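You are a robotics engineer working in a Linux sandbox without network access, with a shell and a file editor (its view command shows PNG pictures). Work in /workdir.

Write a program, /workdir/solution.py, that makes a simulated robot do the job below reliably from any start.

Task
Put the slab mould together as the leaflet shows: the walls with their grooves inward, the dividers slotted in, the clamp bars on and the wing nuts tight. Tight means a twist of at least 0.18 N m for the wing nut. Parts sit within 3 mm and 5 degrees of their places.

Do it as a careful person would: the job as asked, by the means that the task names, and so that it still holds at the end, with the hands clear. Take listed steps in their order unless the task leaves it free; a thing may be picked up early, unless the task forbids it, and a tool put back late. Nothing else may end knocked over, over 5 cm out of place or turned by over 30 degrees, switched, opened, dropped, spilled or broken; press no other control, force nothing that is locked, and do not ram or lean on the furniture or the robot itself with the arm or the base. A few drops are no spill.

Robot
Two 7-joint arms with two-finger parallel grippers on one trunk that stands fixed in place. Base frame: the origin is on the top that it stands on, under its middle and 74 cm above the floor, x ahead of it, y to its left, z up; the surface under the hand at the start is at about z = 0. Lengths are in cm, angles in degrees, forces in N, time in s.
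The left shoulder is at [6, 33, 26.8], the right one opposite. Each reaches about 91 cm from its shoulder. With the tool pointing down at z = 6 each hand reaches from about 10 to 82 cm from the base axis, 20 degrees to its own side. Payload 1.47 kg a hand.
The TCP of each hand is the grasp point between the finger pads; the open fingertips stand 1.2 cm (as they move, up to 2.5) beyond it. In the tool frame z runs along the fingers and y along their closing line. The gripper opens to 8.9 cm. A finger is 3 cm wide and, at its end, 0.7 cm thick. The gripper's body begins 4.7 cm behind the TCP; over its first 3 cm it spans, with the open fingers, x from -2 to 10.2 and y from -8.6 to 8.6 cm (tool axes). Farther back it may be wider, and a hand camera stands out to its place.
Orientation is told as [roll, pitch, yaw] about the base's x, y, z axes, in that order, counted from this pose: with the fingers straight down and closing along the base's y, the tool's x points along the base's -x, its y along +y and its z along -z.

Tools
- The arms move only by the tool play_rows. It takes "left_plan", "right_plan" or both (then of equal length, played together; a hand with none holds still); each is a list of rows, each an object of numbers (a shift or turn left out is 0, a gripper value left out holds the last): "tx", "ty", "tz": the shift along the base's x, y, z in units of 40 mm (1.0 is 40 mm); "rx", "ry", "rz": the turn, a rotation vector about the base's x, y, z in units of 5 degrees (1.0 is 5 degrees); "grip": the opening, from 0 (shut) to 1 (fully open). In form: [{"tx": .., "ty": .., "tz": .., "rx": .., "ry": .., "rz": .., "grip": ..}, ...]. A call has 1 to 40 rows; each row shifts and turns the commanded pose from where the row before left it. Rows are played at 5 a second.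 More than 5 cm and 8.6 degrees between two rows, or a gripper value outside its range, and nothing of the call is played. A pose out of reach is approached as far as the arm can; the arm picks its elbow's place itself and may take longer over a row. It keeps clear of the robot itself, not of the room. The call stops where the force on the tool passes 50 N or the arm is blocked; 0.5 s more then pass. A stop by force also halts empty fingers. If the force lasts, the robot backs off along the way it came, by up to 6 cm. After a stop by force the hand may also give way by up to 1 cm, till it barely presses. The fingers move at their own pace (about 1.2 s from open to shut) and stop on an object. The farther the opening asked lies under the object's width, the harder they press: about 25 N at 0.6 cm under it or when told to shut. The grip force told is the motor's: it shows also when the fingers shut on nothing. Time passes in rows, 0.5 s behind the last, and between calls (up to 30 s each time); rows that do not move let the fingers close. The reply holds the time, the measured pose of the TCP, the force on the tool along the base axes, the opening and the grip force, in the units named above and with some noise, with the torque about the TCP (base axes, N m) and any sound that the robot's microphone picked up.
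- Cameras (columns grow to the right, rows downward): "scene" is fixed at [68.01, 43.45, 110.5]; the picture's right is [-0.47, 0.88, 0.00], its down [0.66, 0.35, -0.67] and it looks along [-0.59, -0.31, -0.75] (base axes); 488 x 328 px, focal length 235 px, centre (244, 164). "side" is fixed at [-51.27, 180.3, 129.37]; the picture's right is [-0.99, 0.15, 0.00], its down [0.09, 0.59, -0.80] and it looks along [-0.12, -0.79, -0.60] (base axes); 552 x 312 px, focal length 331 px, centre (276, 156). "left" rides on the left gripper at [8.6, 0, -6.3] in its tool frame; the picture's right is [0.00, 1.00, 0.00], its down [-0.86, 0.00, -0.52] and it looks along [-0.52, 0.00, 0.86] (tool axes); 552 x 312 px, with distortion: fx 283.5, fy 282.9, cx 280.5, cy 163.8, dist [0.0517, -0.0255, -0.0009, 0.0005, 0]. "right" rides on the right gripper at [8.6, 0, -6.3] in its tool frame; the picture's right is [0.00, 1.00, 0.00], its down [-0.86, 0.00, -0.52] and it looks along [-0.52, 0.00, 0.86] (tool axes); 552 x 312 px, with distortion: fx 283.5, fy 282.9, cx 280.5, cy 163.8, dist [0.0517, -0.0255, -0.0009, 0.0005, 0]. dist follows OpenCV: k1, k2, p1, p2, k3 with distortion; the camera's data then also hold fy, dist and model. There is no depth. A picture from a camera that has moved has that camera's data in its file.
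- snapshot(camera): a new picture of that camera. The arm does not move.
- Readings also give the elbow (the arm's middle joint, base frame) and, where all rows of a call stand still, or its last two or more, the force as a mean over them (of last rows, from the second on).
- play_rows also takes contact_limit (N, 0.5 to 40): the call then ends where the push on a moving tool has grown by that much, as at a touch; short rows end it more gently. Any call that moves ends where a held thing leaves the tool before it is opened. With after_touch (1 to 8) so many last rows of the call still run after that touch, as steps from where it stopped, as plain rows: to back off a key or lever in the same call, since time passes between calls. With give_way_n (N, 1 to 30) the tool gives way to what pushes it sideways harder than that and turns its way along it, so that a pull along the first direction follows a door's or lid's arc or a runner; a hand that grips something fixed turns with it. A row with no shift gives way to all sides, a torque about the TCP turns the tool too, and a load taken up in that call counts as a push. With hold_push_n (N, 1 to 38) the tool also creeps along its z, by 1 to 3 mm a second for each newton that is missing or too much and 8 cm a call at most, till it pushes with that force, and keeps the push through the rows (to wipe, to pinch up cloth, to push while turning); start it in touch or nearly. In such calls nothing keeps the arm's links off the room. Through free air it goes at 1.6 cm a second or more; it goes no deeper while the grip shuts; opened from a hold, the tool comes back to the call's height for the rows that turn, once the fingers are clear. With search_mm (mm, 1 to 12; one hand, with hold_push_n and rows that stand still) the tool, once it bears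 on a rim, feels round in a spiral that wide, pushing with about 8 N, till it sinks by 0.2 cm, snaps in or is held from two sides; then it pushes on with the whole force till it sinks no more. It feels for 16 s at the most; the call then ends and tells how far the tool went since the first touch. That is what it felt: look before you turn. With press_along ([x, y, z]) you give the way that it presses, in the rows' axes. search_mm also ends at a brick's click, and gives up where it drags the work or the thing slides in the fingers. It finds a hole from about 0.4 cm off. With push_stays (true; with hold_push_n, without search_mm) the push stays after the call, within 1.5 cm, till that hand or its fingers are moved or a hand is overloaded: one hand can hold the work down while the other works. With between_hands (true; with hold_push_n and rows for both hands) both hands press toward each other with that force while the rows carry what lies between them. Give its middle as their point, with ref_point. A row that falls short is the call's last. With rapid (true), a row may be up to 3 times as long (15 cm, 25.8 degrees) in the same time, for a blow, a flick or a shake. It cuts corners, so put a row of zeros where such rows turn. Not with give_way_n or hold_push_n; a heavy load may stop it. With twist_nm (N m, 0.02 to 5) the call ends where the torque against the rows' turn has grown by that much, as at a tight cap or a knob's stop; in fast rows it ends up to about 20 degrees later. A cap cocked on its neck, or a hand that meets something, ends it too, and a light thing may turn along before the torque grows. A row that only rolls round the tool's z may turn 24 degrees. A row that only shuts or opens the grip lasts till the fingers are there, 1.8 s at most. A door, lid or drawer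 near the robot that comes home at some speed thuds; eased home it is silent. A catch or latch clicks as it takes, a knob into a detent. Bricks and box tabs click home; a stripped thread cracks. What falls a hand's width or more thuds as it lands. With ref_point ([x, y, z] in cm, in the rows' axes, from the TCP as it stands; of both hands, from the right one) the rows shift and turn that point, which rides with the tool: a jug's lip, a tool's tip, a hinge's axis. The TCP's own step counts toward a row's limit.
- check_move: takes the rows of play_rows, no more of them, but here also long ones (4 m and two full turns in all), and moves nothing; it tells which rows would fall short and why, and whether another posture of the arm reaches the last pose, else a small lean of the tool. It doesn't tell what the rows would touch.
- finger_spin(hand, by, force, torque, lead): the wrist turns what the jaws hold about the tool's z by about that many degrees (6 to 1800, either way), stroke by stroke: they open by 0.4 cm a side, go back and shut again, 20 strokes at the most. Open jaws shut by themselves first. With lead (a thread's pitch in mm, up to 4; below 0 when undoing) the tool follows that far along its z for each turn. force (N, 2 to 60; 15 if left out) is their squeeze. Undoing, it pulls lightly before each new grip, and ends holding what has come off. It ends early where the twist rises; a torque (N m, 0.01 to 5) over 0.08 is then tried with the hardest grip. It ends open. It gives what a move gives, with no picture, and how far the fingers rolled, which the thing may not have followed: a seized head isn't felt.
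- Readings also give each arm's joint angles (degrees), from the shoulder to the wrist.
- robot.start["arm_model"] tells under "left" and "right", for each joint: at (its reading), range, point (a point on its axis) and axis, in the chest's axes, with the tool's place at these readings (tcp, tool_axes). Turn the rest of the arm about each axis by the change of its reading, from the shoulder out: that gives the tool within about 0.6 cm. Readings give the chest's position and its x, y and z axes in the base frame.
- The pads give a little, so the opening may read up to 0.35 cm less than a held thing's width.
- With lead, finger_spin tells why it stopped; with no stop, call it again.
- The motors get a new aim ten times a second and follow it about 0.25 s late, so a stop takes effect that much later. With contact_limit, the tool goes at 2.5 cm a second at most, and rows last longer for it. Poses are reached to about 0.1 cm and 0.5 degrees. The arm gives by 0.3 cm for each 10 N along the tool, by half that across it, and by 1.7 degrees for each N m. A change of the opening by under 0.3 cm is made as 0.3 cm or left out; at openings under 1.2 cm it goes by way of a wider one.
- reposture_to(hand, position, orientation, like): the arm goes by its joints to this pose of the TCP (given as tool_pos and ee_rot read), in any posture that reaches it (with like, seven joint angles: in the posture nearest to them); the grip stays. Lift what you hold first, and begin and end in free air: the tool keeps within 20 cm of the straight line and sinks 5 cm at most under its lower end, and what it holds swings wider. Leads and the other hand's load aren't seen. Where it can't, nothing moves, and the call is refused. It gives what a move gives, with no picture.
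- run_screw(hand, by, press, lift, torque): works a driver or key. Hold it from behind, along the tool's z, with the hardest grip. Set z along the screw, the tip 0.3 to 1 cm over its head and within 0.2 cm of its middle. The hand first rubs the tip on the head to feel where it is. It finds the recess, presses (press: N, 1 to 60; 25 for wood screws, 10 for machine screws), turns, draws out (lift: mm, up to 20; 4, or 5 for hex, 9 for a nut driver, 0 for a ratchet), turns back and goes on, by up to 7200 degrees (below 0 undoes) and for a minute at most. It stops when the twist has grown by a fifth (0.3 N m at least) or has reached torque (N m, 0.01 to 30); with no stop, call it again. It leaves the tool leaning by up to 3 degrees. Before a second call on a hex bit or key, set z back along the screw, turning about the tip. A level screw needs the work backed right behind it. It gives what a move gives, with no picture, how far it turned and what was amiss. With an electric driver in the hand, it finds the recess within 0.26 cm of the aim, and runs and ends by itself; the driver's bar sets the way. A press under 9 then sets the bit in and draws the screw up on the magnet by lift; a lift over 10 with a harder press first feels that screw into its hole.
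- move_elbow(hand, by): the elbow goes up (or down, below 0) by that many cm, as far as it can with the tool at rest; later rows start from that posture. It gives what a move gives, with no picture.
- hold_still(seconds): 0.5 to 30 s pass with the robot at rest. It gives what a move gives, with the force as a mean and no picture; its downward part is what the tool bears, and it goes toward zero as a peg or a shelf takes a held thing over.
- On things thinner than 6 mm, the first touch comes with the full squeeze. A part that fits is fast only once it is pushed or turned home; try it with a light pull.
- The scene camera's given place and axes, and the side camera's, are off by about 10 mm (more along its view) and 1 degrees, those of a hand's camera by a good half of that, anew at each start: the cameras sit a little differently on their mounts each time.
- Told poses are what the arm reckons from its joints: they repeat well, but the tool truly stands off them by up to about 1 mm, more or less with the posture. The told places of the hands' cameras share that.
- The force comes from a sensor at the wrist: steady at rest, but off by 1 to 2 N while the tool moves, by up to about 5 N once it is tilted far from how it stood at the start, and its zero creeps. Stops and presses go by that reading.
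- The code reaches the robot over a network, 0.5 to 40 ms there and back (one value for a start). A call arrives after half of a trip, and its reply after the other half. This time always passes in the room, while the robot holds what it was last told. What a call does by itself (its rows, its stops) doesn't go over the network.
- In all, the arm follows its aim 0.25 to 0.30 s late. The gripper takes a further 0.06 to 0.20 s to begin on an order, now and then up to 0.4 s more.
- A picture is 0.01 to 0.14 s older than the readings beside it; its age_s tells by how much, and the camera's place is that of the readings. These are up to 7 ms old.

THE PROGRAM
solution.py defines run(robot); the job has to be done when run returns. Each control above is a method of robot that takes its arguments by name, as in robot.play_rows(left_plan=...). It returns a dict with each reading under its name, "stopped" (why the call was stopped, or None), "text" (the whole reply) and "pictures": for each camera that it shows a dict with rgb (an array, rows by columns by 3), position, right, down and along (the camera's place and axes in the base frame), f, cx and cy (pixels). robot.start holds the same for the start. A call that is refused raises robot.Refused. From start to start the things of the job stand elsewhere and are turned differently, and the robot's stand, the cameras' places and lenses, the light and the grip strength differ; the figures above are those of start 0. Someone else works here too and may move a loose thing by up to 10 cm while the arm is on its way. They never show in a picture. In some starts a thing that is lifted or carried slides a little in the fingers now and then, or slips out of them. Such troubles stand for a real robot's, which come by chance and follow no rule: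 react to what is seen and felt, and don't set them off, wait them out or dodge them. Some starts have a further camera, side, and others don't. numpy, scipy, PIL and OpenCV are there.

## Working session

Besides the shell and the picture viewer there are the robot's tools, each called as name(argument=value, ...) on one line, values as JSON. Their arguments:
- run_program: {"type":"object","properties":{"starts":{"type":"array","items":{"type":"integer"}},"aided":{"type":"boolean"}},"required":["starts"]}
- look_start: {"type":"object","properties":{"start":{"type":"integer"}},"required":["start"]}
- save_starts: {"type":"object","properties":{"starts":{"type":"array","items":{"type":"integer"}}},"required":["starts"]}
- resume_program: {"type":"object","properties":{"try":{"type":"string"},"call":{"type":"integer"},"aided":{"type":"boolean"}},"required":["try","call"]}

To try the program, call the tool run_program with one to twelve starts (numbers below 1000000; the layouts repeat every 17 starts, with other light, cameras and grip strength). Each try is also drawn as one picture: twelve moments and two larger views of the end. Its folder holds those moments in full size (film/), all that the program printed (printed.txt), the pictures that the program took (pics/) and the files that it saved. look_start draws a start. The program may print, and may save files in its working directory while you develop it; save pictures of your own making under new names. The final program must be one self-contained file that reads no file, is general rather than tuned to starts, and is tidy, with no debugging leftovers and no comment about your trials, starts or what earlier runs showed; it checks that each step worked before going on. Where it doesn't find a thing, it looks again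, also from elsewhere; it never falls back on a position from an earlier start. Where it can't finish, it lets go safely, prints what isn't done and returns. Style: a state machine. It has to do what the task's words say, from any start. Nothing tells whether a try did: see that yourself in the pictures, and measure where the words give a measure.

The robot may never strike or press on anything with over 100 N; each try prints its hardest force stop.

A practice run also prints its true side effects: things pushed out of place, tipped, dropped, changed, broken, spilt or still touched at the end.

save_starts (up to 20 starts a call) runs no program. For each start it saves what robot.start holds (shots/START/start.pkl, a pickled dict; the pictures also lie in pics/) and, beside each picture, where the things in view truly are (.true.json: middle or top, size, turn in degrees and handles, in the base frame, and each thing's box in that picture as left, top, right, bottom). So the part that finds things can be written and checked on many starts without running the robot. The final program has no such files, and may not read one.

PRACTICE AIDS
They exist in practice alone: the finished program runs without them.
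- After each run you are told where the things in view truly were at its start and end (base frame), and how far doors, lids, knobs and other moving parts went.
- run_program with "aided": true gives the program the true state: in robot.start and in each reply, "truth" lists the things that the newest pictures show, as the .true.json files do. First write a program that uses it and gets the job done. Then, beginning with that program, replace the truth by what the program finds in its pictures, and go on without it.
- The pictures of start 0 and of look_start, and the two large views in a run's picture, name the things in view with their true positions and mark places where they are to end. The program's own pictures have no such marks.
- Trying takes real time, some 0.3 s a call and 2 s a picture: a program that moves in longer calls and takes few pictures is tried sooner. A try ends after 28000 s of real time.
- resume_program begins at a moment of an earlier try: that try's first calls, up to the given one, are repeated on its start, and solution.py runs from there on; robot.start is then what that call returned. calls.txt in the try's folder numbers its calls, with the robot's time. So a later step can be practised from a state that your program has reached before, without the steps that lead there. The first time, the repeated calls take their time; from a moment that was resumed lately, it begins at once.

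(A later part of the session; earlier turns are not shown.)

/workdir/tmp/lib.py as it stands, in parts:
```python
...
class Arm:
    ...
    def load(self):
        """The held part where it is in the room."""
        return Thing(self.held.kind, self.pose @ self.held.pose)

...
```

run_program(starts=[210,211,212,213,214,215,216,217,218,219,220,221], aided=false)

```text
start 210: the program ran to its end; ended at 2665 s after 1615 calls; force stops 0; side effects: none; picture: runs/047_start210/film.png
truly, at the start (base frame, cm): slab mould base middle [32.9, -3.0, 4.7], turned -93.0 degrees; long wall middle [35.9, 20.0, 3.3], turned -180.0 degrees; short wall middle [35.9, 30.0, 3.3], turned -180.0 degrees; one-slot divider middle [35.8, -25.0, 3.0], turned -180.0 degrees; clamp bar middle [32.8, -33.6, 1.4], turned -180.0 degrees; long wall middle [35.9, 15.0, 3.3], turned -180.0 degrees; short wall middle [35.9, 25.0, 3.3], turned -180.0 degrees; one-slot divider middle [35.8, -28.7, 3.0], turned -180.0 degrees; clamp bar middle [32.8, -38.8, 1.4], turned -180.0 degrees; two-slot divider middle [35.8, -21.3, 3.0], turned -180.0 degrees; wing nut middle [32.4, 35.3, 0.6], turned 44.0 degrees; parts holder middle [32.8, -30.3, 1.0], turned -90.0 degrees; parts holder middle [32.9, 22.5, 1.0], turned -90.0 degrees; leaflet middle [59.5, -3.0, 13.3], turned -89.0 degrees; soap blackberry middle [42.4, -46.0, 1.4], turned -90.0 degrees; green cake slice middle [33.1, -48.6, 3.1], turned 90.0 degrees
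truly, at the end (base frame, cm): slab mould base middle [32.8, -2.9, 4.7], turned -93.0 degrees; long wall middle [24.0, -2.5, 4.5], turned -93.0 degrees; short wall middle [32.4, -11.9, 4.5], turned -3.0 degrees; one-slot divider middle [32.7, -5.7, 4.8], turned 177.0 degrees; clamp bar middle [33.3, 6.2, 7.6], turned 177.0 degrees; long wall middle [41.6, -3.3, 4.5], turned 87.0 degrees; short wall middle [33.4, 6.1, 4.5], turned 177.0 degrees; one-slot divider middle [33.0, 0.0, 4.8], turned 177.0 degrees; clamp bar middle [32.5, -11.8, 7.6], turned 177.0 degrees; two-slot divider middle [32.9, -2.9, 4.8], turned -93.0 degrees; wing nut middle [22.3, 6.7, 9.2], turned -74.0 degrees; wing nut middle [43.4, -12.4, 9.2], turned 179.0 degrees; wing nut middle [44.2, 5.6, 9.2], turned 129.0 degrees; green cake slice middle [23.4, -58.4, 3.1], turned -90.0 degrees; pink cake slice middle [23.4, -48.6, 3.1], turned 90.0 degrees; cake stand middle [29.4, -77.0, 2.6], turned -90.0 degrees
truly, parts that move: window handle turns from 0 (shut) to 90 (open) degrees: 0 at the start, 0 to 0 on the way, 0 at the end
A wing nut bears a twist of 0.37 N m.
A wing nut bears a twist of 0.39 N m.
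A wing nut bears a twist of 0.38 N m.
A wing nut bears a twist of 0.37 N m.
A wing nut bears a twist of 0.60 N m.
A wing nut bears a twist of 0.59 N m.
A wing nut bears a twist of 0.41 N m.
A wing nut bears a twist of 0.53 N m.
The mould is put together.

start 211: the program ran to its end; ended at 2439 s after 1433 calls; force stops 1, the hardest at 50 N; side effects: none; picture: runs/047_start211/film.png
truly, at the start (base frame, cm): slab mould base middle [30.1, -33.4, 4.7], turned -90.0 degrees; long wall middle [35.9, -10.0, 3.3], turned 180.0 degrees; short wall middle [35.9, 0.0, 3.3], turned 180.0 degrees; one-slot divider middle [34.9, -54.7, 3.0], turned 179.0 degrees; clamp bar middle [31.8, -63.2, 1.4], turned 179.0 degrees; long wall middle [35.9, -15.0, 3.3], turned 180.0 degrees; short wall middle [35.9, -5.0, 3.3], turned 180.0 degrees; one-slot divider middle [34.9, -58.4, 3.0], turned 179.0 degrees; clamp bar middle [38.4, -70.0, 1.5], turned 12.0 degrees; two-slot divider middle [35.0, -51.0, 3.0], turned 179.0 degrees; wing nut middle [41.4, 3.7, 0.9], turned -180.0 degrees; pink cake slice middle [23.4, -78.6, 3.1], turned 90.0 degrees; parts holder middle [32.9, -7.5, 1.0], turned -90.0 degrees; green cake slice middle [23.4, -88.4, 3.1], turned -90.0 degrees; green cake slice middle [33.1, -78.6, 3.1], turned 90.0 degrees; leaflet middle [59.6, -30.5, 13.3], turned -91.0 degrees
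truly, at the end (base frame, cm): slab mould base middle [33.8, -33.3, 4.7], turned -90.0 degrees; long wall middle [42.6, -33.3, 4.5], turned 90.0 degrees; short wall middle [33.9, -42.4, 4.5], turned 0.0 degrees; one-slot divider middle [33.8, -30.5, 4.8], turned -180.0 degrees; clamp bar middle [33.9, -42.3, 7.6], turned -180.0 degrees; long wall middle [24.9, -33.4, 4.5], turned -90.0 degrees; short wall middle [33.8, -24.3, 4.5], turned -180.0 degrees; one-slot divider middle [33.8, -36.2, 4.8], turned -180.0 degrees; clamp bar middle [33.8, -24.3, 7.6], turned 0.0 degrees; two-slot divider middle [33.8, -33.4, 4.8], turned -90.0 degrees; wing nut middle [22.8, -42.3, 9.2], turned 176.0 degrees; wing nut middle [22.8, -24.3, 9.2], turned -133.0 degrees; wing nut middle [44.8, -24.3, 9.2], turned -166.0 degrees; wing nut middle [44.8, -42.3, 9.2], turned -141.0 degrees; pink cake slice middle [23.4, -78.6, 3.1], turned 90.0 degrees; parts holder middle [31.8, -59.9, 1.0], turned -91.0 degrees
truly, parts that move: window handle turns from 0 (shut) to 90 (open) degrees: 0 at the start, 0 to 0 on the way, 0 at the end
Setback: the wing nut is not where it was.
A wing nut bears a twist of 0.42 N m.
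A wing nut bears a twist of 0.37 N m.
A wing nut bears a twist of 0.41 N m.
A wing nut bears a twist of 0.47 N m.
A wing nut bears a twist of 0.63 N m.
A wing nut bears a twist of 0.68 N m.
A wing nut bears a twist of 0.48 N m.
A wing nut bears a twist of 0.43 N m.
The mould is put together.

start 212: the program ran to its end; ended at 2826 s after 1577 calls; force stops 0; side effects: none; picture: runs/047_start212/film.png
truly, at the start (base frame, cm): slab mould base middle [29.5, -13.7, 4.7], turned -89.0 degrees; long wall middle [35.2, 9.0, 3.3], turned -176.0 degrees; short wall middle [34.5, 19.0, 3.3], turned -176.0 degrees; one-slot divider middle [36.5, -33.8, 3.0], turned 178.0 degrees; clamp bar middle [33.2, -42.2, 1.4], turned 178.0 degrees; long wall middle [35.5, 4.0, 3.3], turned -176.0 degrees; short wall middle [34.8, 14.0, 3.3], turned -176.0 degrees; one-slot divider middle [36.4, -37.5, 3.0], turned 178.0 degrees; clamp bar middle [33.0, -47.4, 1.4], turned 178.0 degrees; two-slot divider middle [36.7, -30.1, 3.0], turned 178.0 degrees; wing nut middle [5.5, 13.1, 0.6], turned 38.0 degrees; wing nut middle [22.2, 19.6, 1.4], turned -52.0 degrees; wing nut middle [31.6, 27.3, 0.6], turned -30.0 degrees; wing nut middle [15.0, 25.5, 0.6], turned 48.0 degrees; parts holder middle [33.3, -39.0, 1.0], turned -92.0 degrees; leaflet middle [59.8, -14.7, 13.3], turned -91.0 degrees
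truly, at the end (base frame, cm): slab mould base middle [29.4, -13.6, 4.7], turned -89.0 degrees; long wall middle [38.2, -13.5, 4.5], turned 91.0 degrees; short wall middle [29.6, -22.6, 4.5], turned 0.0 degrees; one-slot divider middle [29.5, -16.5, 4.8], turned 0.0 degrees; clamp bar middle [29.4, -4.6, 7.6], turned -180.0 degrees; long wall middle [20.6, -13.6, 4.5], turned -89.0 degrees; short wall middle [29.3, -4.6, 4.5], turned -180.0 degrees; one-slot divider middle [29.4, -10.7, 4.8], turned -180.0 degrees; clamp bar middle [29.6, -22.5, 7.6], turned -180.0 degrees; two-slot divider middle [29.5, -13.6, 4.8], turned -89.0 degrees; wing nut middle [40.5, -22.5, 9.2], turned -113.0 degrees; wing nut middle [40.3, -4.5, 9.2], turned -164.0 degrees; wing nut middle [18.5, -22.7, 9.2], turned -100.0 degrees; green cake slice middle [23.4, -68.4, 3.1], turned -90.0 degrees; pink cake slice middle [23.4, -58.6, 3.1], turned 90.0 degrees; pink cake slice middle [33.1, -68.4, 3.1], turned -90.0 degrees
A wing nut bears a twist of 0.38 N m.
A wing nut bears a twist of 0.42 N m.
A wing nut bears a twist of 0.36 N m.
A wing nut bears a twist of 0.47 N m.
A wing nut bears a twist of 0.57 N m.
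A wing nut bears a twist of 0.61 N m.
A wing nut bears a twist of 0.38 N m.
A wing nut bears a twist of 0.48 N m.
The mould is put together.

start 213: the program ran to its end; ended at 2688 s after 1559 calls; force stops 0; side effects: none; picture: runs/047_start213/film.png
truly, at the start (base frame, cm): slab mould base middle [34.2, -12.7, 4.7], turned -180.0 degrees; long wall middle [35.9, 10.0, 3.3], turned -180.0 degrees; short wall middle [35.9, 20.0, 3.3], turned -180.0 degrees; one-slot divider middle [32.1, -34.1, 3.0], turned -180.0 degrees; clamp bar middle [29.1, -42.6, 1.4], turned -180.0 degrees; long wall middle [35.9, 5.0, 3.3], turned -180.0 degrees; short wall middle [35.9, 15.0, 3.3], turned -180.0 degrees; one-slot divider middle [32.1, -37.8, 3.0], turned -180.0 degrees; clamp bar middle [29.1, -47.8, 1.4], turned -180.0 degrees; two-slot divider middle [32.1, -30.4, 3.0], turned -180.0 degrees; parts holder middle [32.9, 12.5, 1.0], turned -90.0 degrees; leaflet middle [58.9, -25.8, 13.3], turned -90.0 degrees; parts holder middle [29.1, -39.4, 1.0], turned -90.0 degrees; green cake slice middle [33.1, -58.6, 3.1], turned 90.0 degrees; soap blackberry middle [42.4, -56.0, 1.4], turned -90.0 degrees; pink cake slice middle [23.4, -58.6, 3.1], turned 90.0 degrees
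truly, at the end (base frame, cm): slab mould base middle [34.2, -12.7, 4.7], turned 180.0 degrees; long wall middle [34.3, -21.5, 4.5], turned 0.0 degrees; short wall middle [25.3, -12.6, 4.5], turned -90.0 degrees; one-slot divider middle [31.4, -12.6, 4.8], turned -90.0 degrees; clamp bar middle [25.3, -12.5, 7.6], turned -90.0 degrees; long wall middle [34.3, -3.8, 4.5], turned 180.0 degrees; short wall middle [43.3, -12.7, 4.5], turned 90.0 degrees; one-slot divider middle [37.1, -12.6, 4.8], turned -90.0 degrees; clamp bar middle [43.2, -12.6, 7.6], turned -90.0 degrees; two-slot divider middle [34.3, -12.6, 4.8], turned 0.0 degrees; wing nut middle [25.2, -1.6, 9.2], turned -39.0 degrees; wing nut middle [43.2, -23.7, 9.2], turned -107.0 degrees; green cake slice middle [23.4, -68.4, 3.1], turned -90.0 degrees; pink cake slice middle [23.4, -58.6, 3.1], turned 90.0 degrees; pink cake slice middle [33.1, -68.4, 3.1], turned -90.0 degrees; green cake slice middle [33.1, -58.6, 3.1], turned 90.0 degrees
Setback: the wing nut slipped out of the left hand.
A wing nut bears a twist of 0.38 N m.
A wing nut bears a twist of 0.41 N m.
A wing nut bears a twist of 0.40 N m.
A wing nut bears a twist of 0.39 N m.
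A wing nut bears a twist of 0.49 N m.
A wing nut bears a twist of 0.56 N m.
A wing nut bears a twist of 0.49 N m.
A wing nut bears a twist of 0.47 N m.
The mould is put together.

start 214: the program ran to its end; ended at 2712 s after 1526 calls; force stops 0; side effects: none; picture: runs/047_start214/film.png
truly, at the start (base frame, cm): slab mould base middle [30.4, -12.7, 4.7], turned -93.0 degrees; long wall middle [35.9, 10.0, 3.3], turned 180.0 degrees; short wall middle [35.9, 20.0, 3.3], turned 180.0 degrees; one-slot divider middle [35.9, -33.9, 3.0], turned 180.0 degrees; clamp bar middle [32.9, -42.4, 1.4], turned -180.0 degrees; long wall middle [35.9, 5.0, 3.3], turned 180.0 degrees; short wall middle [35.9, 15.0, 3.3], turned 180.0 degrees; one-slot divider middle [35.9, -37.6, 3.0], turned 180.0 degrees; clamp bar middle [32.9, -47.6, 1.4], turned -180.0 degrees; two-slot divider middle [35.9, -30.2, 3.0], turned 180.0 degrees; wing nut middle [12.4, 20.7, 0.6], turned -130.0 degrees; wing nut middle [29.3, 27.1, 0.6], turned 95.0 degrees; wing nut middle [9.3, 14.1, 0.6], turned -151.0 degrees; wing nut middle [21.4, 25.6, 0.6], turned -1.0 degrees; parts holder middle [32.9, -39.2, 1.0], turned -90.0 degrees; leaflet middle [59.7, -13.2, 13.3], turned -88.0 degrees
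truly, at the end (base frame, cm): slab mould base middle [30.2, -12.7, 4.7], turned -94.0 degrees; long wall middle [39.1, -13.2, 4.5], turned 86.0 degrees; short wall middle [29.8, -21.6, 4.5], turned -4.0 degrees; one-slot divider middle [30.1, -15.5, 4.8], turned -4.0 degrees; clamp bar middle [30.9, -3.7, 7.6], turned 177.0 degrees; long wall middle [21.5, -12.1, 4.5], turned -93.0 degrees; short wall middle [30.9, -3.7, 4.5], turned 177.0 degrees; one-slot divider middle [30.5, -9.8, 4.8], turned 176.0 degrees; clamp bar middle [29.8, -21.7, 7.6], turned 176.0 degrees; two-slot divider middle [30.3, -12.6, 4.8], turned -93.0 degrees; wing nut middle [18.7, -21.0, 9.2], turned -103.0 degrees; wing nut middle [41.8, -4.4, 9.2], turned -170.0 degrees; wing nut middle [40.6, -22.3, 9.2], turned -114.0 degrees; wing nut middle [19.8, -3.0, 9.2], turned 131.0 degrees; green cake slice middle [23.4, -68.4, 3.1], turned -90.0 degrees; pink cake slice middle [23.4, -58.6, 3.1], turned 90.0 degrees
A wing nut bears a twist of 0.39 N m.
A wing nut bears a twist of 0.37 N m.
A wing nut bears a twist of 0.41 N m.
A wing nut bears a twist of 0.39 N m.
A wing nut bears a twist of 0.62 N m.
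A wing nut bears a twist of 0.56 N m.
A wing nut bears a twist of 0.51 N m.
A wing nut bears a twist of 0.46 N m.
The mould is put together.

start 215: the program ran to its end; ended at 3265 s after 1942 calls; force stops 0; side effects: none; picture: runs/047_start215/film.png
truly, at the start (base frame, cm): slab mould base middle [32.8, -21.9, 4.7], turned -88.0 degrees; long wall middle [35.9, 0.0, 3.3], turned -180.0 degrees; short wall middle [35.9, 10.0, 3.3], turned -180.0 degrees; one-slot divider middle [34.4, -43.9, 3.0], turned 180.0 degrees; clamp bar middle [31.4, -52.4, 1.4], turned 180.0 degrees; long wall middle [35.9, -5.0, 3.3], turned -180.0 degrees; short wall middle [35.9, 5.0, 3.3], turned -180.0 degrees; one-slot divider middle [34.4, -47.6, 3.0], turned 180.0 degrees; clamp bar middle [31.4, -57.6, 1.4], turned 180.0 degrees; two-slot divider middle [34.4, -40.2, 3.0], turned 180.0 degrees; parts holder middle [31.4, -49.2, 1.0], turned -90.0 degrees; green cake slice middle [33.1, -68.6, 3.1], turned 90.0 degrees; soap blackberry middle [42.4, -66.0, 1.4], turned -90.0 degrees; pink cake slice middle [23.4, -68.6, 3.1], turned 90.0 degrees; leaflet middle [59.4, -23.0, 13.3], turned -90.0 degrees; parts holder middle [32.9, 2.5, 1.0], turned -90.0 degrees
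truly, at the end (base frame, cm): slab mould base middle [32.8, -21.9, 4.7], turned -88.0 degrees; long wall middle [41.6, -21.6, 4.5], turned 92.0 degrees; short wall middle [33.1, -30.9, 4.5], turned 2.0 degrees; one-slot divider middle [32.9, -24.7, 4.8], turned -178.0 degrees; clamp bar middle [33.1, -30.8, 7.6], turned -179.0 degrees; long wall middle [24.0, -22.1, 4.5], turned -88.0 degrees; short wall middle [32.6, -12.8, 4.5], turned -178.0 degrees; one-slot divider middle [32.8, -19.0, 4.8], turned -178.0 degrees; clamp bar middle [32.6, -12.9, 7.6], turned -178.0 degrees; two-slot divider middle [32.9, -21.9, 4.8], turned 92.0 degrees; wing nut middle [43.5, -12.6, 9.2], turned -76.0 degrees; wing nut middle [22.0, -31.2, 9.2], turned -129.0 degrees; wing nut middle [21.6, -13.2, 9.2], turned -102.0 degrees; wing nut middle [44.0, -30.6, 9.2], turned -113.0 degrees; pink cake slice middle [23.4, -68.6, 3.1], turned 90.0 degrees; green cake slice middle [23.4, -78.4, 3.1], turned -90.0 degrees
Setback: the long wall slipped out of the right hand.
Setback: the short wall slipped out of the right hand.
Setback: the short wall did not go in.
Setback: the wing nut has turned in the left hand.
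A wing nut bears a twist of 0.37 N m.
A wing nut bears a twist of 0.40 N m.
A wing nut bears a twist of 0.38 N m.
A wing nut bears a twist of 0.48 N m.
A wing nut bears a twist of 0.61 N m.
A wing nut bears a twist of 0.61 N m.
A wing nut bears a twist of 0.45 N m.
A wing nut bears a twist of 0.49 N m.
The mould is put together.

start 216: the program ran to its end; ended at 2753 s after 1570 calls; force stops 0; side effects: none; picture: runs/047_start216/film.png
truly, at the start (base frame, cm): slab mould base middle [30.9, -11.6, 4.7], turned -89.0 degrees; long wall middle [35.9, 10.0, 3.3], turned 180.0 degrees; short wall middle [35.9, 20.0, 3.3], turned 180.0 degrees; one-slot divider middle [34.0, -33.1, 3.0], turned -177.0 degrees; clamp bar middle [31.6, -41.8, 1.4], turned -177.0 degrees; long wall middle [35.9, 5.0, 3.3], turned 180.0 degrees; short wall middle [35.9, 15.0, 3.3], turned 180.0 degrees; one-slot divider middle [34.3, -36.8, 3.0], turned -177.0 degrees; clamp bar middle [27.1, -49.7, 1.6], turned -163.0 degrees; two-slot divider middle [33.8, -29.4, 3.0], turned -177.0 degrees; soap blackberry middle [41.9, -54.8, 1.4], turned -87.0 degrees; green cake slice middle [32.7, -58.0, 3.1], turned 93.0 degrees; parts holder middle [31.4, -38.6, 1.0], turned -87.0 degrees; leaflet middle [58.9, -15.2, 13.3], turned -93.0 degrees; soap blackberry middle [42.2, -59.8, 1.4], turned -87.0 degrees; pink cake slice middle [23.0, -58.5, 3.1], turned 93.0 degrees
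truly, at the end (base frame, cm): slab mould base middle [30.9, -11.6, 4.7], turned -89.0 degrees; long wall middle [39.7, -11.4, 4.5], turned 91.0 degrees; short wall middle [31.1, -20.6, 4.5], turned 1.0 degrees; one-slot divider middle [31.0, -14.5, 4.8], turned -179.0 degrees; clamp bar middle [30.7, -2.7, 7.6], turned -179.0 degrees; long wall middle [22.1, -11.8, 4.5], turned -89.0 degrees; short wall middle [30.7, -2.6, 4.5], turned -179.0 degrees; one-slot divider middle [30.8, -8.8, 4.8], turned -179.0 degrees; clamp bar middle [31.2, -20.6, 7.6], turned -179.0 degrees; two-slot divider middle [30.9, -11.6, 4.8], turned 92.0 degrees; wing nut middle [42.1, -20.4, 9.2], turned -112.0 degrees; wing nut middle [41.6, -2.4, 9.2], turned -166.0 degrees; green cake slice middle [23.6, -68.3, 3.1], turned -87.0 degrees; pink cake slice middle [23.0, -58.5, 3.1], turned 93.0 degrees; pink cake slice middle [33.3, -67.7, 3.1], turned -87.0 degrees; green cake slice middle [32.7, -58.0, 3.1], turned 93.0 degrees
Setback: a pose is out of the left hand's reach.
Setback: a pose is out of the left hand's reach.
Setback: a pose is out of the left hand's reach.
Setback: a pose is out of the left hand's reach.
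A wing nut bears a twist of 0.38 N m.
A wing nut bears a twist of 0.42 N m.
A wing nut bears a twist of 0.36 N m.
A wing nut bears a twist of 0.40 N m.
A wing nut bears a twist of 0.57 N m.
A wing nut bears a twist of 0.66 N m.
A wing nut bears a twist of 0.55 N m.
A wing nut bears a twist of 0.49 N m.
The mould is put together.

start 217: the program ran to its end; ended at 2990 s after 1773 calls; force stops 0; side effects: none; picture: runs/047_start217/film.png
truly, at the start (base frame, cm): slab mould base middle [30.0, 27.8, 4.7], turned -91.0 degrees; long wall middle [35.9, 50.0, 3.3], turned 180.0 degrees; short wall middle [35.9, 60.0, 3.3], turned 180.0 degrees; one-slot divider middle [35.9, 6.1, 3.0], turned -180.0 degrees; clamp bar middle [32.9, -2.4, 1.4], turned -180.0 degrees; long wall middle [35.9, 45.0, 3.3], turned 180.0 degrees; short wall middle [35.9, 55.0, 3.3], turned 180.0 degrees; one-slot divider middle [35.9, 2.4, 3.0], turned -180.0 degrees; clamp bar middle [26.5, -10.7, 1.6], turned -167.0 degrees; two-slot divider middle [35.9, 9.8, 3.0], turned -180.0 degrees; wing nut middle [19.3, 66.6, 0.6], turned 4.0 degrees; wing nut middle [20.7, 44.2, 1.4], turned 32.0 degrees; wing nut middle [22.9, 60.9, 1.4], turned -6.0 degrees; wing nut middle [2.7, 45.0, 0.6], turned -163.0 degrees; parts holder middle [32.9, 0.8, 1.0], turned -90.0 degrees; leaflet middle [58.6, 30.3, 13.3], turned -91.0 degrees
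truly, at the end (base frame, cm): slab mould base middle [33.4, 28.0, 4.7], turned -92.0 degrees; long wall middle [42.2, 27.8, 4.5], turned 88.0 degrees; short wall middle [33.6, 37.0, 4.5], turned 178.0 degrees; one-slot divider middle [33.4, 25.2, 4.8], turned 178.0 degrees; clamp bar middle [33.2, 19.0, 7.6], turned 179.0 degrees; long wall middle [24.6, 28.3, 4.5], turned -91.0 degrees; short wall middle [33.2, 19.0, 4.5], turned -1.0 degrees; one-slot divider middle [33.6, 30.9, 4.8], turned 178.0 degrees; clamp bar middle [33.7, 36.9, 7.6], turned -2.0 degrees; two-slot divider middle [33.5, 28.0, 4.8], turned 89.0 degrees; wing nut middle [22.1, 19.3, 9.2], turned 82.0 degrees; cake stand middle [29.4, -47.0, 2.6], turned -90.0 degrees; parts holder middle [32.9, 52.5, 1.0], turned -90.0 degrees
A wing nut bears a twist of 0.38 N m.
A wing nut bears a twist of 0.36 N m.
A wing nut bears a twist of 0.36 N m.
A wing nut bears a twist of 0.72 N m.
A wing nut bears a twist of 0.55 N m.
A wing nut bears a twist of 0.60 N m.
A wing nut bears a twist of 0.39 N m.
A wing nut bears a twist of 0.85 N m.
The mould is put together.

start 218: the program ran to its end; ended at 4014 s after 2363 calls; force stops 0; side effects: none; picture: runs/047_start218/film.png
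truly, at the start (base frame, cm): slab mould base middle [32.1, 7.3, 4.7], turned -86.0 degrees; long wall middle [36.6, 30.9, 3.3], turned -179.0 degrees; short wall middle [36.5, 40.9, 3.3], turned -179.0 degrees; one-slot divider middle [34.6, -13.5, 3.0], turned 178.0 degrees; clamp bar middle [31.3, -21.9, 1.4], turned 178.0 degrees; long wall middle [36.6, 25.9, 3.3], turned -179.0 degrees; short wall middle [36.6, 35.9, 3.3], turned -179.0 degrees; one-slot divider middle [34.5, -17.2, 3.0], turned 178.0 degrees; clamp bar middle [32.7, -27.3, 1.4], turned -174.0 degrees; two-slot divider middle [34.8, -9.8, 3.0], turned 178.0 degrees; wing nut middle [38.6, 48.6, 0.6], turned 177.0 degrees; leaflet middle [59.4, 7.0, 13.3], turned -90.0 degrees; parts holder middle [33.6, 33.4, 1.0], turned -89.0 degrees; parts holder middle [31.4, -18.7, 1.0], turned -92.0 degrees
truly, at the end (base frame, cm): slab mould base middle [31.9, 7.3, 4.7], turned -87.0 degrees; long wall middle [23.1, 6.7, 4.5], turned -87.0 degrees; short wall middle [32.4, -1.7, 4.5], turned 3.0 degrees; one-slot divider middle [32.1, 4.3, 4.8], turned 3.0 degrees; clamp bar middle [32.5, -1.7, 7.6], turned -177.0 degrees; long wall middle [40.8, 7.7, 4.5], turned -87.0 degrees; short wall middle [31.5, 16.2, 4.5], turned 3.0 degrees; one-slot divider middle [31.8, 10.1, 4.8], turned 3.0 degrees; clamp bar middle [31.5, 16.3, 7.6], turned -177.0 degrees; two-slot divider middle [31.9, 7.2, 4.8], turned -87.0 degrees; wing nut middle [21.5, -2.3, 9.2], turned -63.0 degrees; cake stand middle [29.4, -67.0, 2.6], turned -90.0 degrees; green cake slice middle [23.4, -48.4, 3.1], turned -90.0 degrees; pink cake slice middle [33.1, -48.4, 3.1], turned -90.0 degrees; pink cake slice middle [23.4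, -38.6, 3.1], turned 90.0 degrees
truly, parts that move: window handle turns from 0 (shut) to 90 (open) degrees: 0 at the start, 0 to 0 on the way, 0 at the end
Setback: the long wall slipped out of the right hand.
Setback: the long wall did not go in.
Setback: the long wall slipped out of the right hand.
Setback: the short wall slipped out of the left hand.
Setback: the short wall slipped out of the right hand.
Setback: the short wall slipped out of the right hand.
Setback: the wing nut did not go in.
Setback: the fingers met something at the wing nut.
Setback: the fingers missed the wing nut.
Setback: the wing nut had to be pushed free.
Setback: the wing nut had to be pushed free.
Setback: the wing nut slipped out of the left hand.
Setback: the wing nut slipped out of the left hand.
A wing nut bears a twist of 0.40 N m.
A wing nut bears a twist of 0.42 N m.
A wing nut bears a twist of 0.37 N m.
A wing nut bears a twist of 0.38 N m.
A wing nut bears a twist of 0.61 N m.
A wing nut bears a twist of 0.61 N m.
A wing nut bears a twist of 0.41 N m.
A wing nut bears a twist of 0.40 N m.
The mould is put together.

start 219: the program ran to its end; ended at 2870 s after 1679 calls; force stops 0; side effects: none; picture: runs/047_start219/film.png
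truly, at the start (base frame, cm): slab mould base middle [31.3, -3.3, 4.7], turned -87.0 degrees; long wall middle [34.4, 19.3, 3.3], turned -179.0 degrees; short wall middle [34.2, 29.3, 3.3], turned -179.0 degrees; one-slot divider middle [33.3, -24.4, 3.0], turned -178.0 degrees; clamp bar middle [30.6, -33.1, 1.4], turned -178.0 degrees; long wall middle [34.5, 14.3, 3.3], turned -179.0 degrees; short wall middle [34.3, 24.3, 3.3], turned -179.0 degrees; one-slot divider middle [33.5, -28.1, 3.0], turned -178.0 degrees; clamp bar middle [30.8, -38.3, 1.4], turned -178.0 degrees; two-slot divider middle [33.2, -20.7, 3.0], turned -178.0 degrees; wing nut middle [43.0, 38.9, 0.6], turned -49.0 degrees; leaflet middle [59.6, -2.4, 13.3], turned -90.0 degrees; parts holder middle [31.4, 21.8, 1.0], turned -89.0 degrees; parts holder middle [30.5, -29.8, 1.0], turned -88.0 degrees; green cake slice middle [33.1, -48.6, 3.1], turned 90.0 degrees; soap blackberry middle [42.4, -46.0, 1.4], turned -90.0 degrees
truly, at the end (base frame, cm): slab mould base middle [31.2, -3.4, 4.7], turned -87.0 degrees; long wall middle [22.4, -3.9, 4.5], turned -87.0 degrees; short wall middle [31.7, -12.4, 4.5], turned 3.0 degrees; one-slot divider middle [31.3, -6.3, 4.8], turned -177.0 degrees; clamp bar middle [30.7, 5.7, 7.6], turned -177.0 degrees; long wall middle [40.0, -2.9, 4.5], turned 93.0 degrees; short wall middle [30.7, 5.6, 4.5], turned -177.0 degrees; one-slot divider middle [31.0, -0.6, 4.8], turned -177.0 degrees; clamp bar middle [31.8, -12.3, 7.6], turned -177.0 degrees; wing nut middle [20.7, -13.0, 9.2], turned -87.0 degrees; wing nut middle [41.6, 6.2, 9.2], turned -161.0 degrees; green cake slice middle [23.4, -58.4, 3.1], turned -90.0 degrees; pink cake slice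 middle [23.4, -48.6, 3.1], turned 90.0 degrees; cake stand middle [29.4, -77.0, 2.6], turned -90.0 degrees; pink cake slice middle [33.1, -58.4, 3.1], turned -90.0 degrees; green cake slice middle [33.1, -48.6, 3.1], turned 90.0 degrees
truly, parts that move: window handle turns from 0 (shut) to 90 (open) degrees: 0 at the start, 0 to 0 on the way, 0 at the end
Setback: the fingers missed the wing nut.
A wing nut bears a twist of 0.48 N m.
A wing nut bears a twist of 0.42 N m.
A wing nut bears a twist of 0.43 N m.
A wing nut bears a twist of 0.42 N m.
A wing nut bears a twist of 0.55 N m.
A wing nut bears a twist of 0.55 N m.
A wing nut bears a twist of 0.49 N m.
A wing nut bears a twist of 0.50 N m.
The mould is put together.

start 220: the program ran to its end; ended at 3253 s after 1811 calls; force stops 0; side effects: none; picture: runs/047_start220/film.png
truly, at the start (base frame, cm): slab mould base middle [33.4, -32.2, 4.7], turned -92.0 degrees; long wall middle [35.9, -10.0, 3.3], turned 180.0 degrees; short wall middle [35.9, 0.0, 3.3], turned 180.0 degrees; one-slot divider middle [36.9, -53.8, 3.0], turned -180.0 degrees; clamp bar middle [33.9, -62.4, 1.4], turned -180.0 degrees; long wall middle [35.9, -15.0, 3.3], turned 180.0 degrees; short wall middle [35.9, -5.0, 3.3], turned 180.0 degrees; one-slot divider middle [36.9, -57.5, 3.0], turned -180.0 degrees; clamp bar middle [43.4, -69.7, 1.4], turned 178.0 degrees; two-slot divider middle [36.9, -50.1, 3.0], turned -180.0 degrees; pink cake slice middle [23.4, -78.6, 3.1], turned 90.0 degrees; parts holder middle [32.9, -7.5, 1.0], turned -90.0 degrees; green cake slice middle [33.1, -78.6, 3.1], turned 90.0 degrees; green cake slice middle [23.4, -88.4, 3.1], turned -90.0 degrees; cake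 parts tray middle [32.9, -83.5, 0.6], turned -90.0 degrees; parts holder middle [33.9, -59.1, 1.0], turned -90.0 degrees
truly, at the end (base frame, cm): slab mould base middle [33.4, -32.2, 4.7], turned -92.0 degrees; long wall middle [42.2, -32.6, 4.5], turned 88.0 degrees; short wall middle [33.1, -41.3, 4.5], turned -2.0 degrees; one-slot divider middle [33.4, -35.1, 4.8], turned 178.0 degrees; clamp bar middle [33.8, -23.2, 7.6], turned 178.0 degrees; long wall middle [24.6, -31.9, 4.5], turned -92.0 degrees; short wall middle [33.8, -23.3, 4.5], turned 178.0 degrees; one-slot divider middle [33.6, -29.4, 4.8], turned 178.0 degrees; clamp bar middle [33.1, -41.2, 7.6], turned 178.0 degrees; two-slot divider middle [33.4, -32.3, 4.8], turned 88.0 degrees; wing nut middle [44.7, -23.6, 9.2], turned -103.0 degrees; wing nut middle [44.0, -41.6, 9.2], turned -140.0 degrees; wing nut middle [22.0, -40.8, 9.2], turned -155.0 degrees; wing nut middle [22.7, -22.8, 9.2], turned -105.0 degrees; pink cake slice middle [23.4, -78.6, 3.1], turned 90.0 degrees; green cake slice middle [33.1, -78.6, 3.1], turned 90.0 degrees
Setback: the short wall slipped out of the left hand.
Setback: the clamp bar slipped out of the right hand.
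Setback: the fingers missed the wing nut.
Setback: the wing nut slipped out of the right hand.
Setback: the wing nut had to be pushed free.
Setback: the wing nut had to be pushed free.
Setback: the wing nut had to be pushed free.
A wing nut bears a twist of 0.50 N m.
A wing nut bears a twist of 0.46 N m.
A wing nut bears a twist of 0.41 N m.
A wing nut bears a twist of 0.45 N m.
A wing nut bears a twist of 0.56 N m.
A wing nut bears a twist of 0.55 N m.
A wing nut bears a twist of 0.45 N m.
A wing nut bears a twist of 0.47 N m.
The mould is put together.

start 221: the program ran to its end; ended at 2997 s after 1719 calls; force stops 0; side effects: none; picture: runs/047_start221/film.png
truly, at the start (base frame, cm): slab mould base middle [28.8, -4.2, 4.7], turned 179.0 degrees; long wall middle [35.9, 20.0, 3.3], turned -180.0 degrees; short wall middle [35.9, 30.0, 3.3], turned -180.0 degrees; one-slot divider middle [35.9, -23.9, 3.0], turned -180.0 degrees; clamp bar middle [32.9, -32.4, 1.4], turned -180.0 degrees; long wall middle [35.9, 15.0, 3.3], turned -180.0 degrees; short wall middle [35.9, 25.0, 3.3], turned -180.0 degrees; one-slot divider middle [35.9, -27.6, 3.0], turned -180.0 degrees; clamp bar middle [32.9, -37.6, 1.4], turned -180.0 degrees; two-slot divider middle [35.9, -20.2, 3.0], turned -180.0 degrees; wing nut middle [8.0, 6.3, 0.6], turned 53.0 degrees; wing nut middle [45.4, 34.6, 0.6], turned 52.0 degrees; wing nut middle [44.7, 7.8, 0.6], turned -144.0 degrees; wing nut middle [36.7, 36.7, 0.6], turned 69.0 degrees; leaflet middle [58.6, -2.1, 13.3], turned -90.0 degrees; parts holder middle [32.9, 22.5, 1.0], turned -90.0 degrees
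truly, at the end (base frame, cm): slab mould base middle [28.6, -4.3, 4.7], turned 179.0 degrees; long wall middle [28.5, -13.2, 4.5], turned -1.0 degrees; short wall middle [19.7, -4.1, 4.5], turned -91.0 degrees; one-slot divider middle [31.6, -4.4, 4.8], turned 89.0 degrees; clamp bar middle [37.7, -4.4, 7.6], turned -91.0 degrees; long wall middle [28.9, 4.5, 4.5], turned 179.0 degrees; short wall middle [37.7, -4.5, 4.5], turned 89.0 degrees; one-slot divider middle [25.9, -4.3, 4.8], turned 89.0 degrees; clamp bar middle [19.7, -4.1, 7.6], turned -91.0 degrees; two-slot divider middle [28.7, -4.4, 4.8], turned -1.0 degrees; wing nut middle [37.4, -15.5, 9.2], turned -169.0 degrees; wing nut middle [19.4, -15.1, 9.2], turned -44.0 degrees; green cake slice middle [23.4, -58.4, 3.1], turned -90.0 degrees; pink cake slice middle [23.4, -48.6, 3.1], turned 90.0 degrees; cake stand middle [29.4, -77.0, 2.6], turned -90.0 degrees; pink cake slice middle [33.1, -58.4, 3.1], turned -90.0 degrees
truly, parts that move: window handle turns from 0 (shut) to 90 (open) degrees: 0 at the start, 0 to 0 on the way, 0 at the end
Setback: the short wall slipped out of the right hand.
A wing nut bears a twist of 0.42 N m.
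A wing nut bears a twist of 0.40 N m.
A wing nut bears a twist of 0.43 N m.
A wing nut bears a twist of 0.38 N m.
A wing nut bears a twist of 0.61 N m.
A wing nut bears a twist of 0.61 N m.
A wing nut bears a twist of 0.53 N m.
A wing nut bears a twist of 0.55 N m.
The mould is put together.
```

```bash
cd /workdir; ls runs/047_start218 runs/047_start218/film; ls runs/047_start218/pics | tail -3; cat runs/047_start218/printed.txt | head -30; sed -n 30,124p src/d_parts.py
```

```text
runs/047_start218:
calls.txt
film
film.png
pics
printed.txt
solution.py

runs/047_start218/film:
00_0s.png
01_81s.png
02_177s.png
03_375s.png
04_710s.png
05_969s.png
06_1468s.png
07_2011s.png
08_2604s.png
09_3049s.png
10_3561s.png
11_4014s.png
989_left.png
994_left.json
994_left.png
Setback: the long wall slipped out of the right hand.
Setback: the long wall did not go in.
Setback: the long wall slipped out of the right hand.
Setback: the short wall slipped out of the left hand.
Setback: the short wall slipped out of the right hand.
Setback: the short wall slipped out of the right hand.
Setback: the wing nut did not go in.
Setback: the fingers met something at the wing nut.
Setback: the fingers missed the wing nut.
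Setback: the wing nut had to be pushed free.
Setback: the wing nut had to be pushed free.
Setback: the wing nut slipped out of the left hand.
Setback: the wing nut slipped out of the left hand.
A wing nut bears a twist of 0.40 N m.
A wing nut bears a twist of 0.42 N m.
A wing nut bears a twist of 0.37 N m.
A wing nut bears a twist of 0.38 N m.
A wing nut bears a twist of 0.61 N m.
A wing nut bears a twist of 0.61 N m.
A wing nut bears a twist of 0.41 N m.
A wing nut bears a twist of 0.40 N m.
The mould is put together.


class Outline:
    """Points along the edges of faces that are level in a frame.

    Each face is (corners anticlockwise, z, depth of its flank, tint, radius of its edges).
    The gaps are points at which a groove or a slot breaks the faces.
    """

    def __init__(self, faces, frame=Pose(), gaps=()):
        samples = []
        for corners, z, *looks in faces:
            for start, end in sides_of(corners):
                start, end = frame(np.r_[start, z]), frame(np.r_[end, z])
                length, along = np.linalg.norm(end - start), unit(end - start)
                count = max(1, round(length / (0.06 if length < 1.5 else 0.15 if length < 3 else 0.25)))
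                for at in (np.arange(count) + 0.5) * length / count:
                    samples.append((start + at * along, along, min(at, length - at), *looks))
        self.points, self.along, self.inset, self.depth, self.tint, self.radius = map(np.array, zip(*samples))
        self.normal = frame.R[:, 2]
        self.gaps = frame(np.reshape(gaps, (-1, 3)))
        self.outward = np.cross(self.along, self.normal)

    def seen_from(self, eye):
        """Where the rounded edges show to an eye."""
        rays = eye - self.points
        angle = np.minimum(np.arctan2(rays @ self.normal, -(rays * self.outward).sum(1)), 1.15)[:, None]
        return self.points - self.radius[:, None] * ((1 - np.sin(angle)) * self.outward
                                                     + (1 - np.cos(angle)) * self.normal)


def prism(loops, thickness, tint, frame, gaps=(), radius=0.07):
    """Outlines of the four long sides of a flat shape, whose loops lie in a frame's middle plane."""
    half, outlines = max(y for _, y in loops[0]), []
    for _ in range(2):
        outlines.append(Outline([(loop, thickness / 2, thickness, tint, radius) for loop in loops], frame,
                                [(x, y, thickness / 2) for x, y in gaps]))
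        runs = [rectangle(end[0], start[0], -thickness / 2, thickness / 2)
                for start, end in sides_of(loops[0]) if start[1] == end[1] == half]
        outlines.append(Outline([(run, half, 2 * half, tint, radius) for run in runs], frame @ Pose(R=spin(-90 * X)),
                                [(x, share * thickness, half) for x, y in gaps if y > 0 for share in (-0.2, 0.2)]))
        loops = [[(x, -y) for x, y in loop[::-1]] for loop in loops]
        gaps = [(x, -y) for x, y in gaps]
        frame = frame @ Pose(R=spin(180 * X))
    return outlines


def notched(length, width, thickness, notches, depth, tint, frame):
    """Outlines of a block with notches, given as (place, width), in its +y side."""
    top = width / 2
    corners = [(-length / 2, top), (-length / 2, -top), (length / 2, -top), (length / 2, top)]
    for place, gap in sorted(notches, reverse=True):
        high, low = place + gap / 2, place - gap / 2
        corners += [(high, top), (high, top - depth), (low, top - depth), (low, top)]
    gaps = [(place, top - share * depth) for place, _ in notches for share in (0.4, 0.6)]
    return prism([corners], thickness, tint, frame, gaps)


class Kind:
    """The shape of a part: x along its length, z up, the origin in the middle of its foot."""

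    def __init__(self, name, size, outlines, half_turns=(), boxes=None, grooves=()):
        self.name, self.outlines, self.grooves = name, outlines, grooves
        self.size = np.array(size, float)
        self.length, self.width, self.height = size
        self.middle = self.height / 2 * Z
        self.boxes = boxes or Boxes(self.middle, np.eye(3), self.size / 2)
        self.symmetries = [Pose()] + [Pose().turned(180 * axis, self.middle) for axis in half_turns]


def wall(name, length, grooves):
    """A wall whose grooves face its +y."""
    outlines = notched(length, 1.2, 5.0, grooves, GROOVE_DEPTH, WOOD_TINT, Pose(2.5 * Z))
    return Kind(name, (length, 1.2, 5.0), outlines, [Y],
                grooves=[(place, 0.6 - GROOVE_DEPTH, 0) for place, _ in grooves])


def divider(name, length, slots, slots_face):
    frame = Pose(2.2 * Z, spin(90 * slots_face * X))
    outlines = notched(length, 4.4, 0.4, [(place, 0.52) for place in slots], 2.2, BLUE_TINT, frame)
    return Kind(name, (length, 0.4, 4.4), outlines, [Z])


def clamp_bar():
    holes = [[(x + 0.39 * math.cos(a), -0.39 * math.sin(a)) for a in np.arange(12) * math.pi / 6] for x in (-11, 11)]
    shape = rectangle(-12.2, 12.2, -1.1, 1.1)
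    return Kind("clamp bar", (24.4, 2.2, 1.2), prism([shape] + holes, 1.2, RED_TINT, Pose(0.6 * Z)), [X, Y, Z])


def wing_nut():
    boxes = Boxes.spanning((-0.8, 0.8, -0.75, 0.75, 0, 1.1), (-1.77, 1.77, -0.18, 0.18, 0.5, 2.1))
    return Kind("wing nut", (3.54, 0.37, 2.1), [], [Z], boxes)


def nut_pieces():
```

View /workdir/runs/047_start218/film.png

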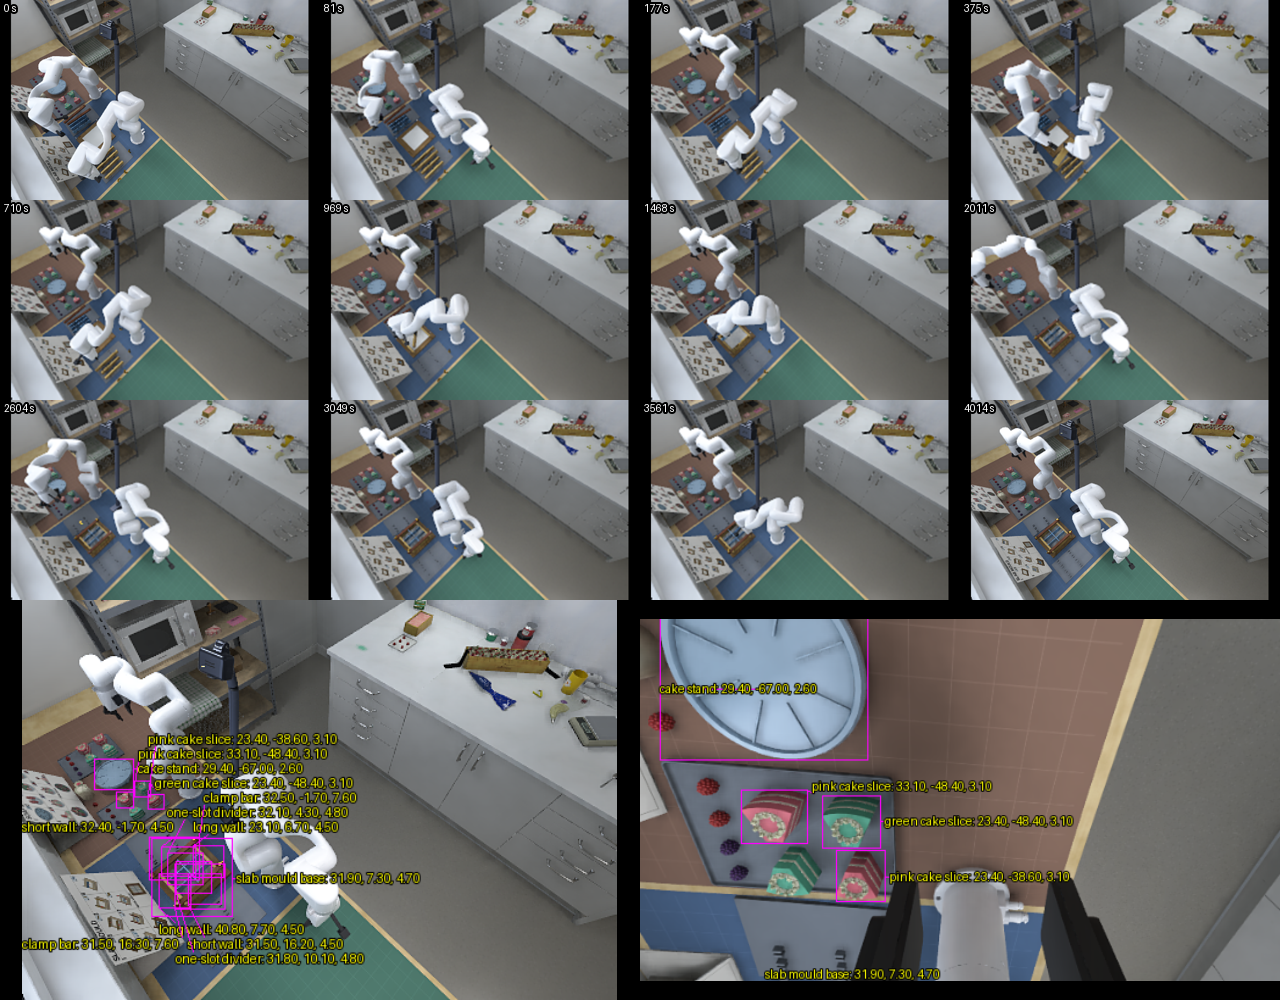

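```bash
cd /workdir; sed -n 584,610p src/h_job.py; sed -n 700,802p src/h_job.py; ls runs/047_start218/pics | sort -n | tail -12
```

```text
    def check_part(self):
        """Checks from above that the part is in its place."""
        arm, place = self.hold.arm, self.hold.place
        self.resume_at = self.choose
        self.room.go(arm, (place.thing.pose @ self.hold.grip.pose).backed(7))
        arm.set_opening(FULL_OPEN)
        if not self.mould.measure([self.room.view(arm)], self.room.things):
            self.setbacks = 0
        log(*['     %s %s %.2f\n' % (p.kind.name, (self.mould.base.pose.inv() @ p.thing.pose).p - p.pose.p, wrap((self.mould.base.pose.inv() @ p.thing.pose).yaw - p.pose.yaw, 180)) for p in self.mould.places if p.thing])
        return self.choose

    def check_mould(self):
        """Looks at the mould from all sides. A long wall astray is righted; other parts are put in anew."""
        mould = self.mould
        astray = mould.measure(self.look_over([mould.base.pose(FLOOR_TOP * Z)], 28, 4), self.room.things)
        self.leaning = next((place for place in astray if place.kind is LONG_WALL and place.rightings < 3), None)
        if self.leaning:
            return self.right_wall
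        mould.in_doubt = False
        for place in filter(mould.is_open_to, astray):
            place.thing = None
            raise Missing(f"a {place.kind.name} does not sit in its place", place.kind, mould.target(place).p)
        for place in astray:
            place.spoilt = True
        return self.choose

    def right_wall(self):
        self.hold.arm.release(STROKE_OPENING, 3)
        return self.press(Thing(NUT, self.target), [0], 3)

    def run_down(self):
        """Spins the wing nut down to just over the bar, for one tight nut alone would tip the bar up."""
        nut, place = self.plan.thing, self.hold.place
        for _ in range(16):
            left = (nut.pose.p[2] - self.target.p[2]) / THREAD_PITCH * 360 - SLACK
            if left < 10 or self.turn_nut(left, 22.5, twist_nm=0.2):
                break
        if abs(self.nut_gap()) > 0.3:
            raise Missing("the wing nut has not gone down its stud", NUT, nut.middle)
        place.thing, self.setbacks = nut, 0
        self.mould.in_doubt |= not self.mould.open_places()
        return self.choose

    def tighten(self):
        """Turns the next wing nut till it meets the bar, then step by step till it bears the twist of a tight one."""
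        place = self.mould.untried[0]
        self.reach_nut(place, place.thing)
        arm = self.hold.arm
        idle = arm.twist(2)
        for _ in range(6):
            if self.turn_nut(180, 5, twist_nm=0.15):
                break
        for _ in range(40):
            self.turn_nut(4, 2)
            twist = arm.read("wrist_torque")[2] - idle
            twist = arm.twist(6) - idle if twist > TIGHT - 0.12 else twist
            log('    twist', round(twist, 3), round(idle, 3))
            if twist > TIGHT:
                print(f"A wing nut bears a twist of {twist:.2f} N m.")
                arm.release(STROKE_OPENING, STROKE_LIFT)
                del self.mould.untried[0]
                self.setbacks = 0
                return self.choose
        arm.release(STROKE_OPENING, STROKE_LIFT)
        raise Trouble("the wing nut does not get tight")

    # ------------------------------------------------------------ setbacks and the end

    def setback(self, state, trouble):
        """The state to go on with after a trouble."""
        print(f"Setback: {trouble}.")
        self.setbacks += 1
        self.all_setbacks += 1
        if state in (self.give_up, self.finish):
            return self.finish if state == self.give_up else None
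        if self.setbacks > SETBACKS_PER_PART or self.all_setbacks > SETBACKS_IN_ALL:
            return self.give_up
        if state in (self.look_around, self.calibrate):
            return self.look_around
        if isinstance(trouble, MouldMoved) or state == self.find_mould:
            return self.find_mould
        if state in (self.hover, self.reach_down, self.push_part, self.pick_up):
            self.planner.failed_picks.append(self.plan.thing.pose @ self.hold.grip.pose)
        if isinstance(trouble, Missing):
            self.sought = trouble.kind, trouble.point
            return self.search_near
        if any(arm.held for arm in self.arms):
            self.plan.troubles += 1
            if self.plan.troubles > 3 or isinstance(trouble, Turned) and not self.plan.spot:
                self.plan_to_lay_down()
        return self.regroup

    def regroup(self):
        """Lifts the hands clear, and takes the job up again."""
        for arm in self.arms:
            self.room.back_out(arm)
        return self.carry if any(arm.held for arm in self.arms) else self.resume_at

    def give_up(self):
        """Lays down what a hand still holds."""
        for arm in self.arms:
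            if arm.held:
                with contextlib.suppress(Trouble):
                    self.plan_to_lay_down()
                    self.lay_down()
            if arm.held:
                arm.feel(-arm.pose.p[2] * Z, step=0.3)
                arm.release(arm.opening + 1.5)
        return self.finish

    def finish(self):
        """Takes the hands away, and tells what isn't done."""
        places = self.mould.places if self.mould else [place for step in leaflet_steps() for place in step]
        left = [place.kind.name for place in places if not place.thing or place.spoilt]
        left += ["tightening the wing nuts"] if not self.mould or self.mould.untried else []
        print("Not done: " + ", ".join(left) + "." if left else "The mould is put together.")
        for arm in self.arms:
            with contextlib.suppress(Trouble):
                self.room.park(arm)
        return None


def run(robot):
    job = Job(robot)
    state = job.look_around
    while state:
        try:
            state = state()
        except (Trouble, ValueError, cv2.error) as trouble:
            state = job.setback(state, trouble)
2153_left.json
2153_left.png
2295_left.json
2295_left.png
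2348_left.json
2348_left.png
2375_right.json
2375_right.png
2402_left.json
2402_left.png
2422_left.json
2422_left.png
```

```bash
cd /workdir; cat > endpics.py <<'EOF'
"""Montage of the best late hand-camera view of the whole mould, for each try of a run."""
import sys,glob,json,re,os
import numpy as np, cv2
run=sys.argv[1]; tiles=[]
for d in sorted(glob.glob(f'runs/{run}_start*')):
    fs=sorted(glob.glob(d+'/pics/*_left.png')+glob.glob(d+'/pics/*_right.png'),key=lambda f:int(os.path.basename(f).split('_')[0]))[-14:]
    best=None
    for f in fs:
        j=json.load(open(f[:-4]+'.json'))
        z=j['position'][2]
        im=cv2.imread(f); 
        if best is None or z>best[0]-3: best=(max(z,best[0]) if best else z,f,im)
    im=best[2].copy(); cv2.putText(im,d.split('start')[1]+' '+os.path.basename(best[1]),(5,18),0,0.6,(0,255,255),2); tiles.append(cv2.resize(im,(552,312)))
while len(tiles)%3: tiles.append(np.zeros_like(tiles[0]))
cv2.imwrite('tmp/end.png',np.vstack([np.hstack(tiles[i:i+3]) for i in range(0,len(tiles),3)]))
EOF
cat runs/047_start218/pics/2422_left.json; python endpics.py 047
```

```text
{"position": [25.68, -9.78, 22.24], "right": [-0.8624, -0.5061, -0.0007], "down": [-0.4345, 0.7397, 0.514], "along": [-0.2596, 0.4435, -0.8578], "f": 283.5, "cx": 280.5, "cy": 163.8, "fy": 282.9, "dist": [0.0517, -0.0255, -0.0009, 0.0005, 0], "model": "radial", "age_s": 0.081}
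```

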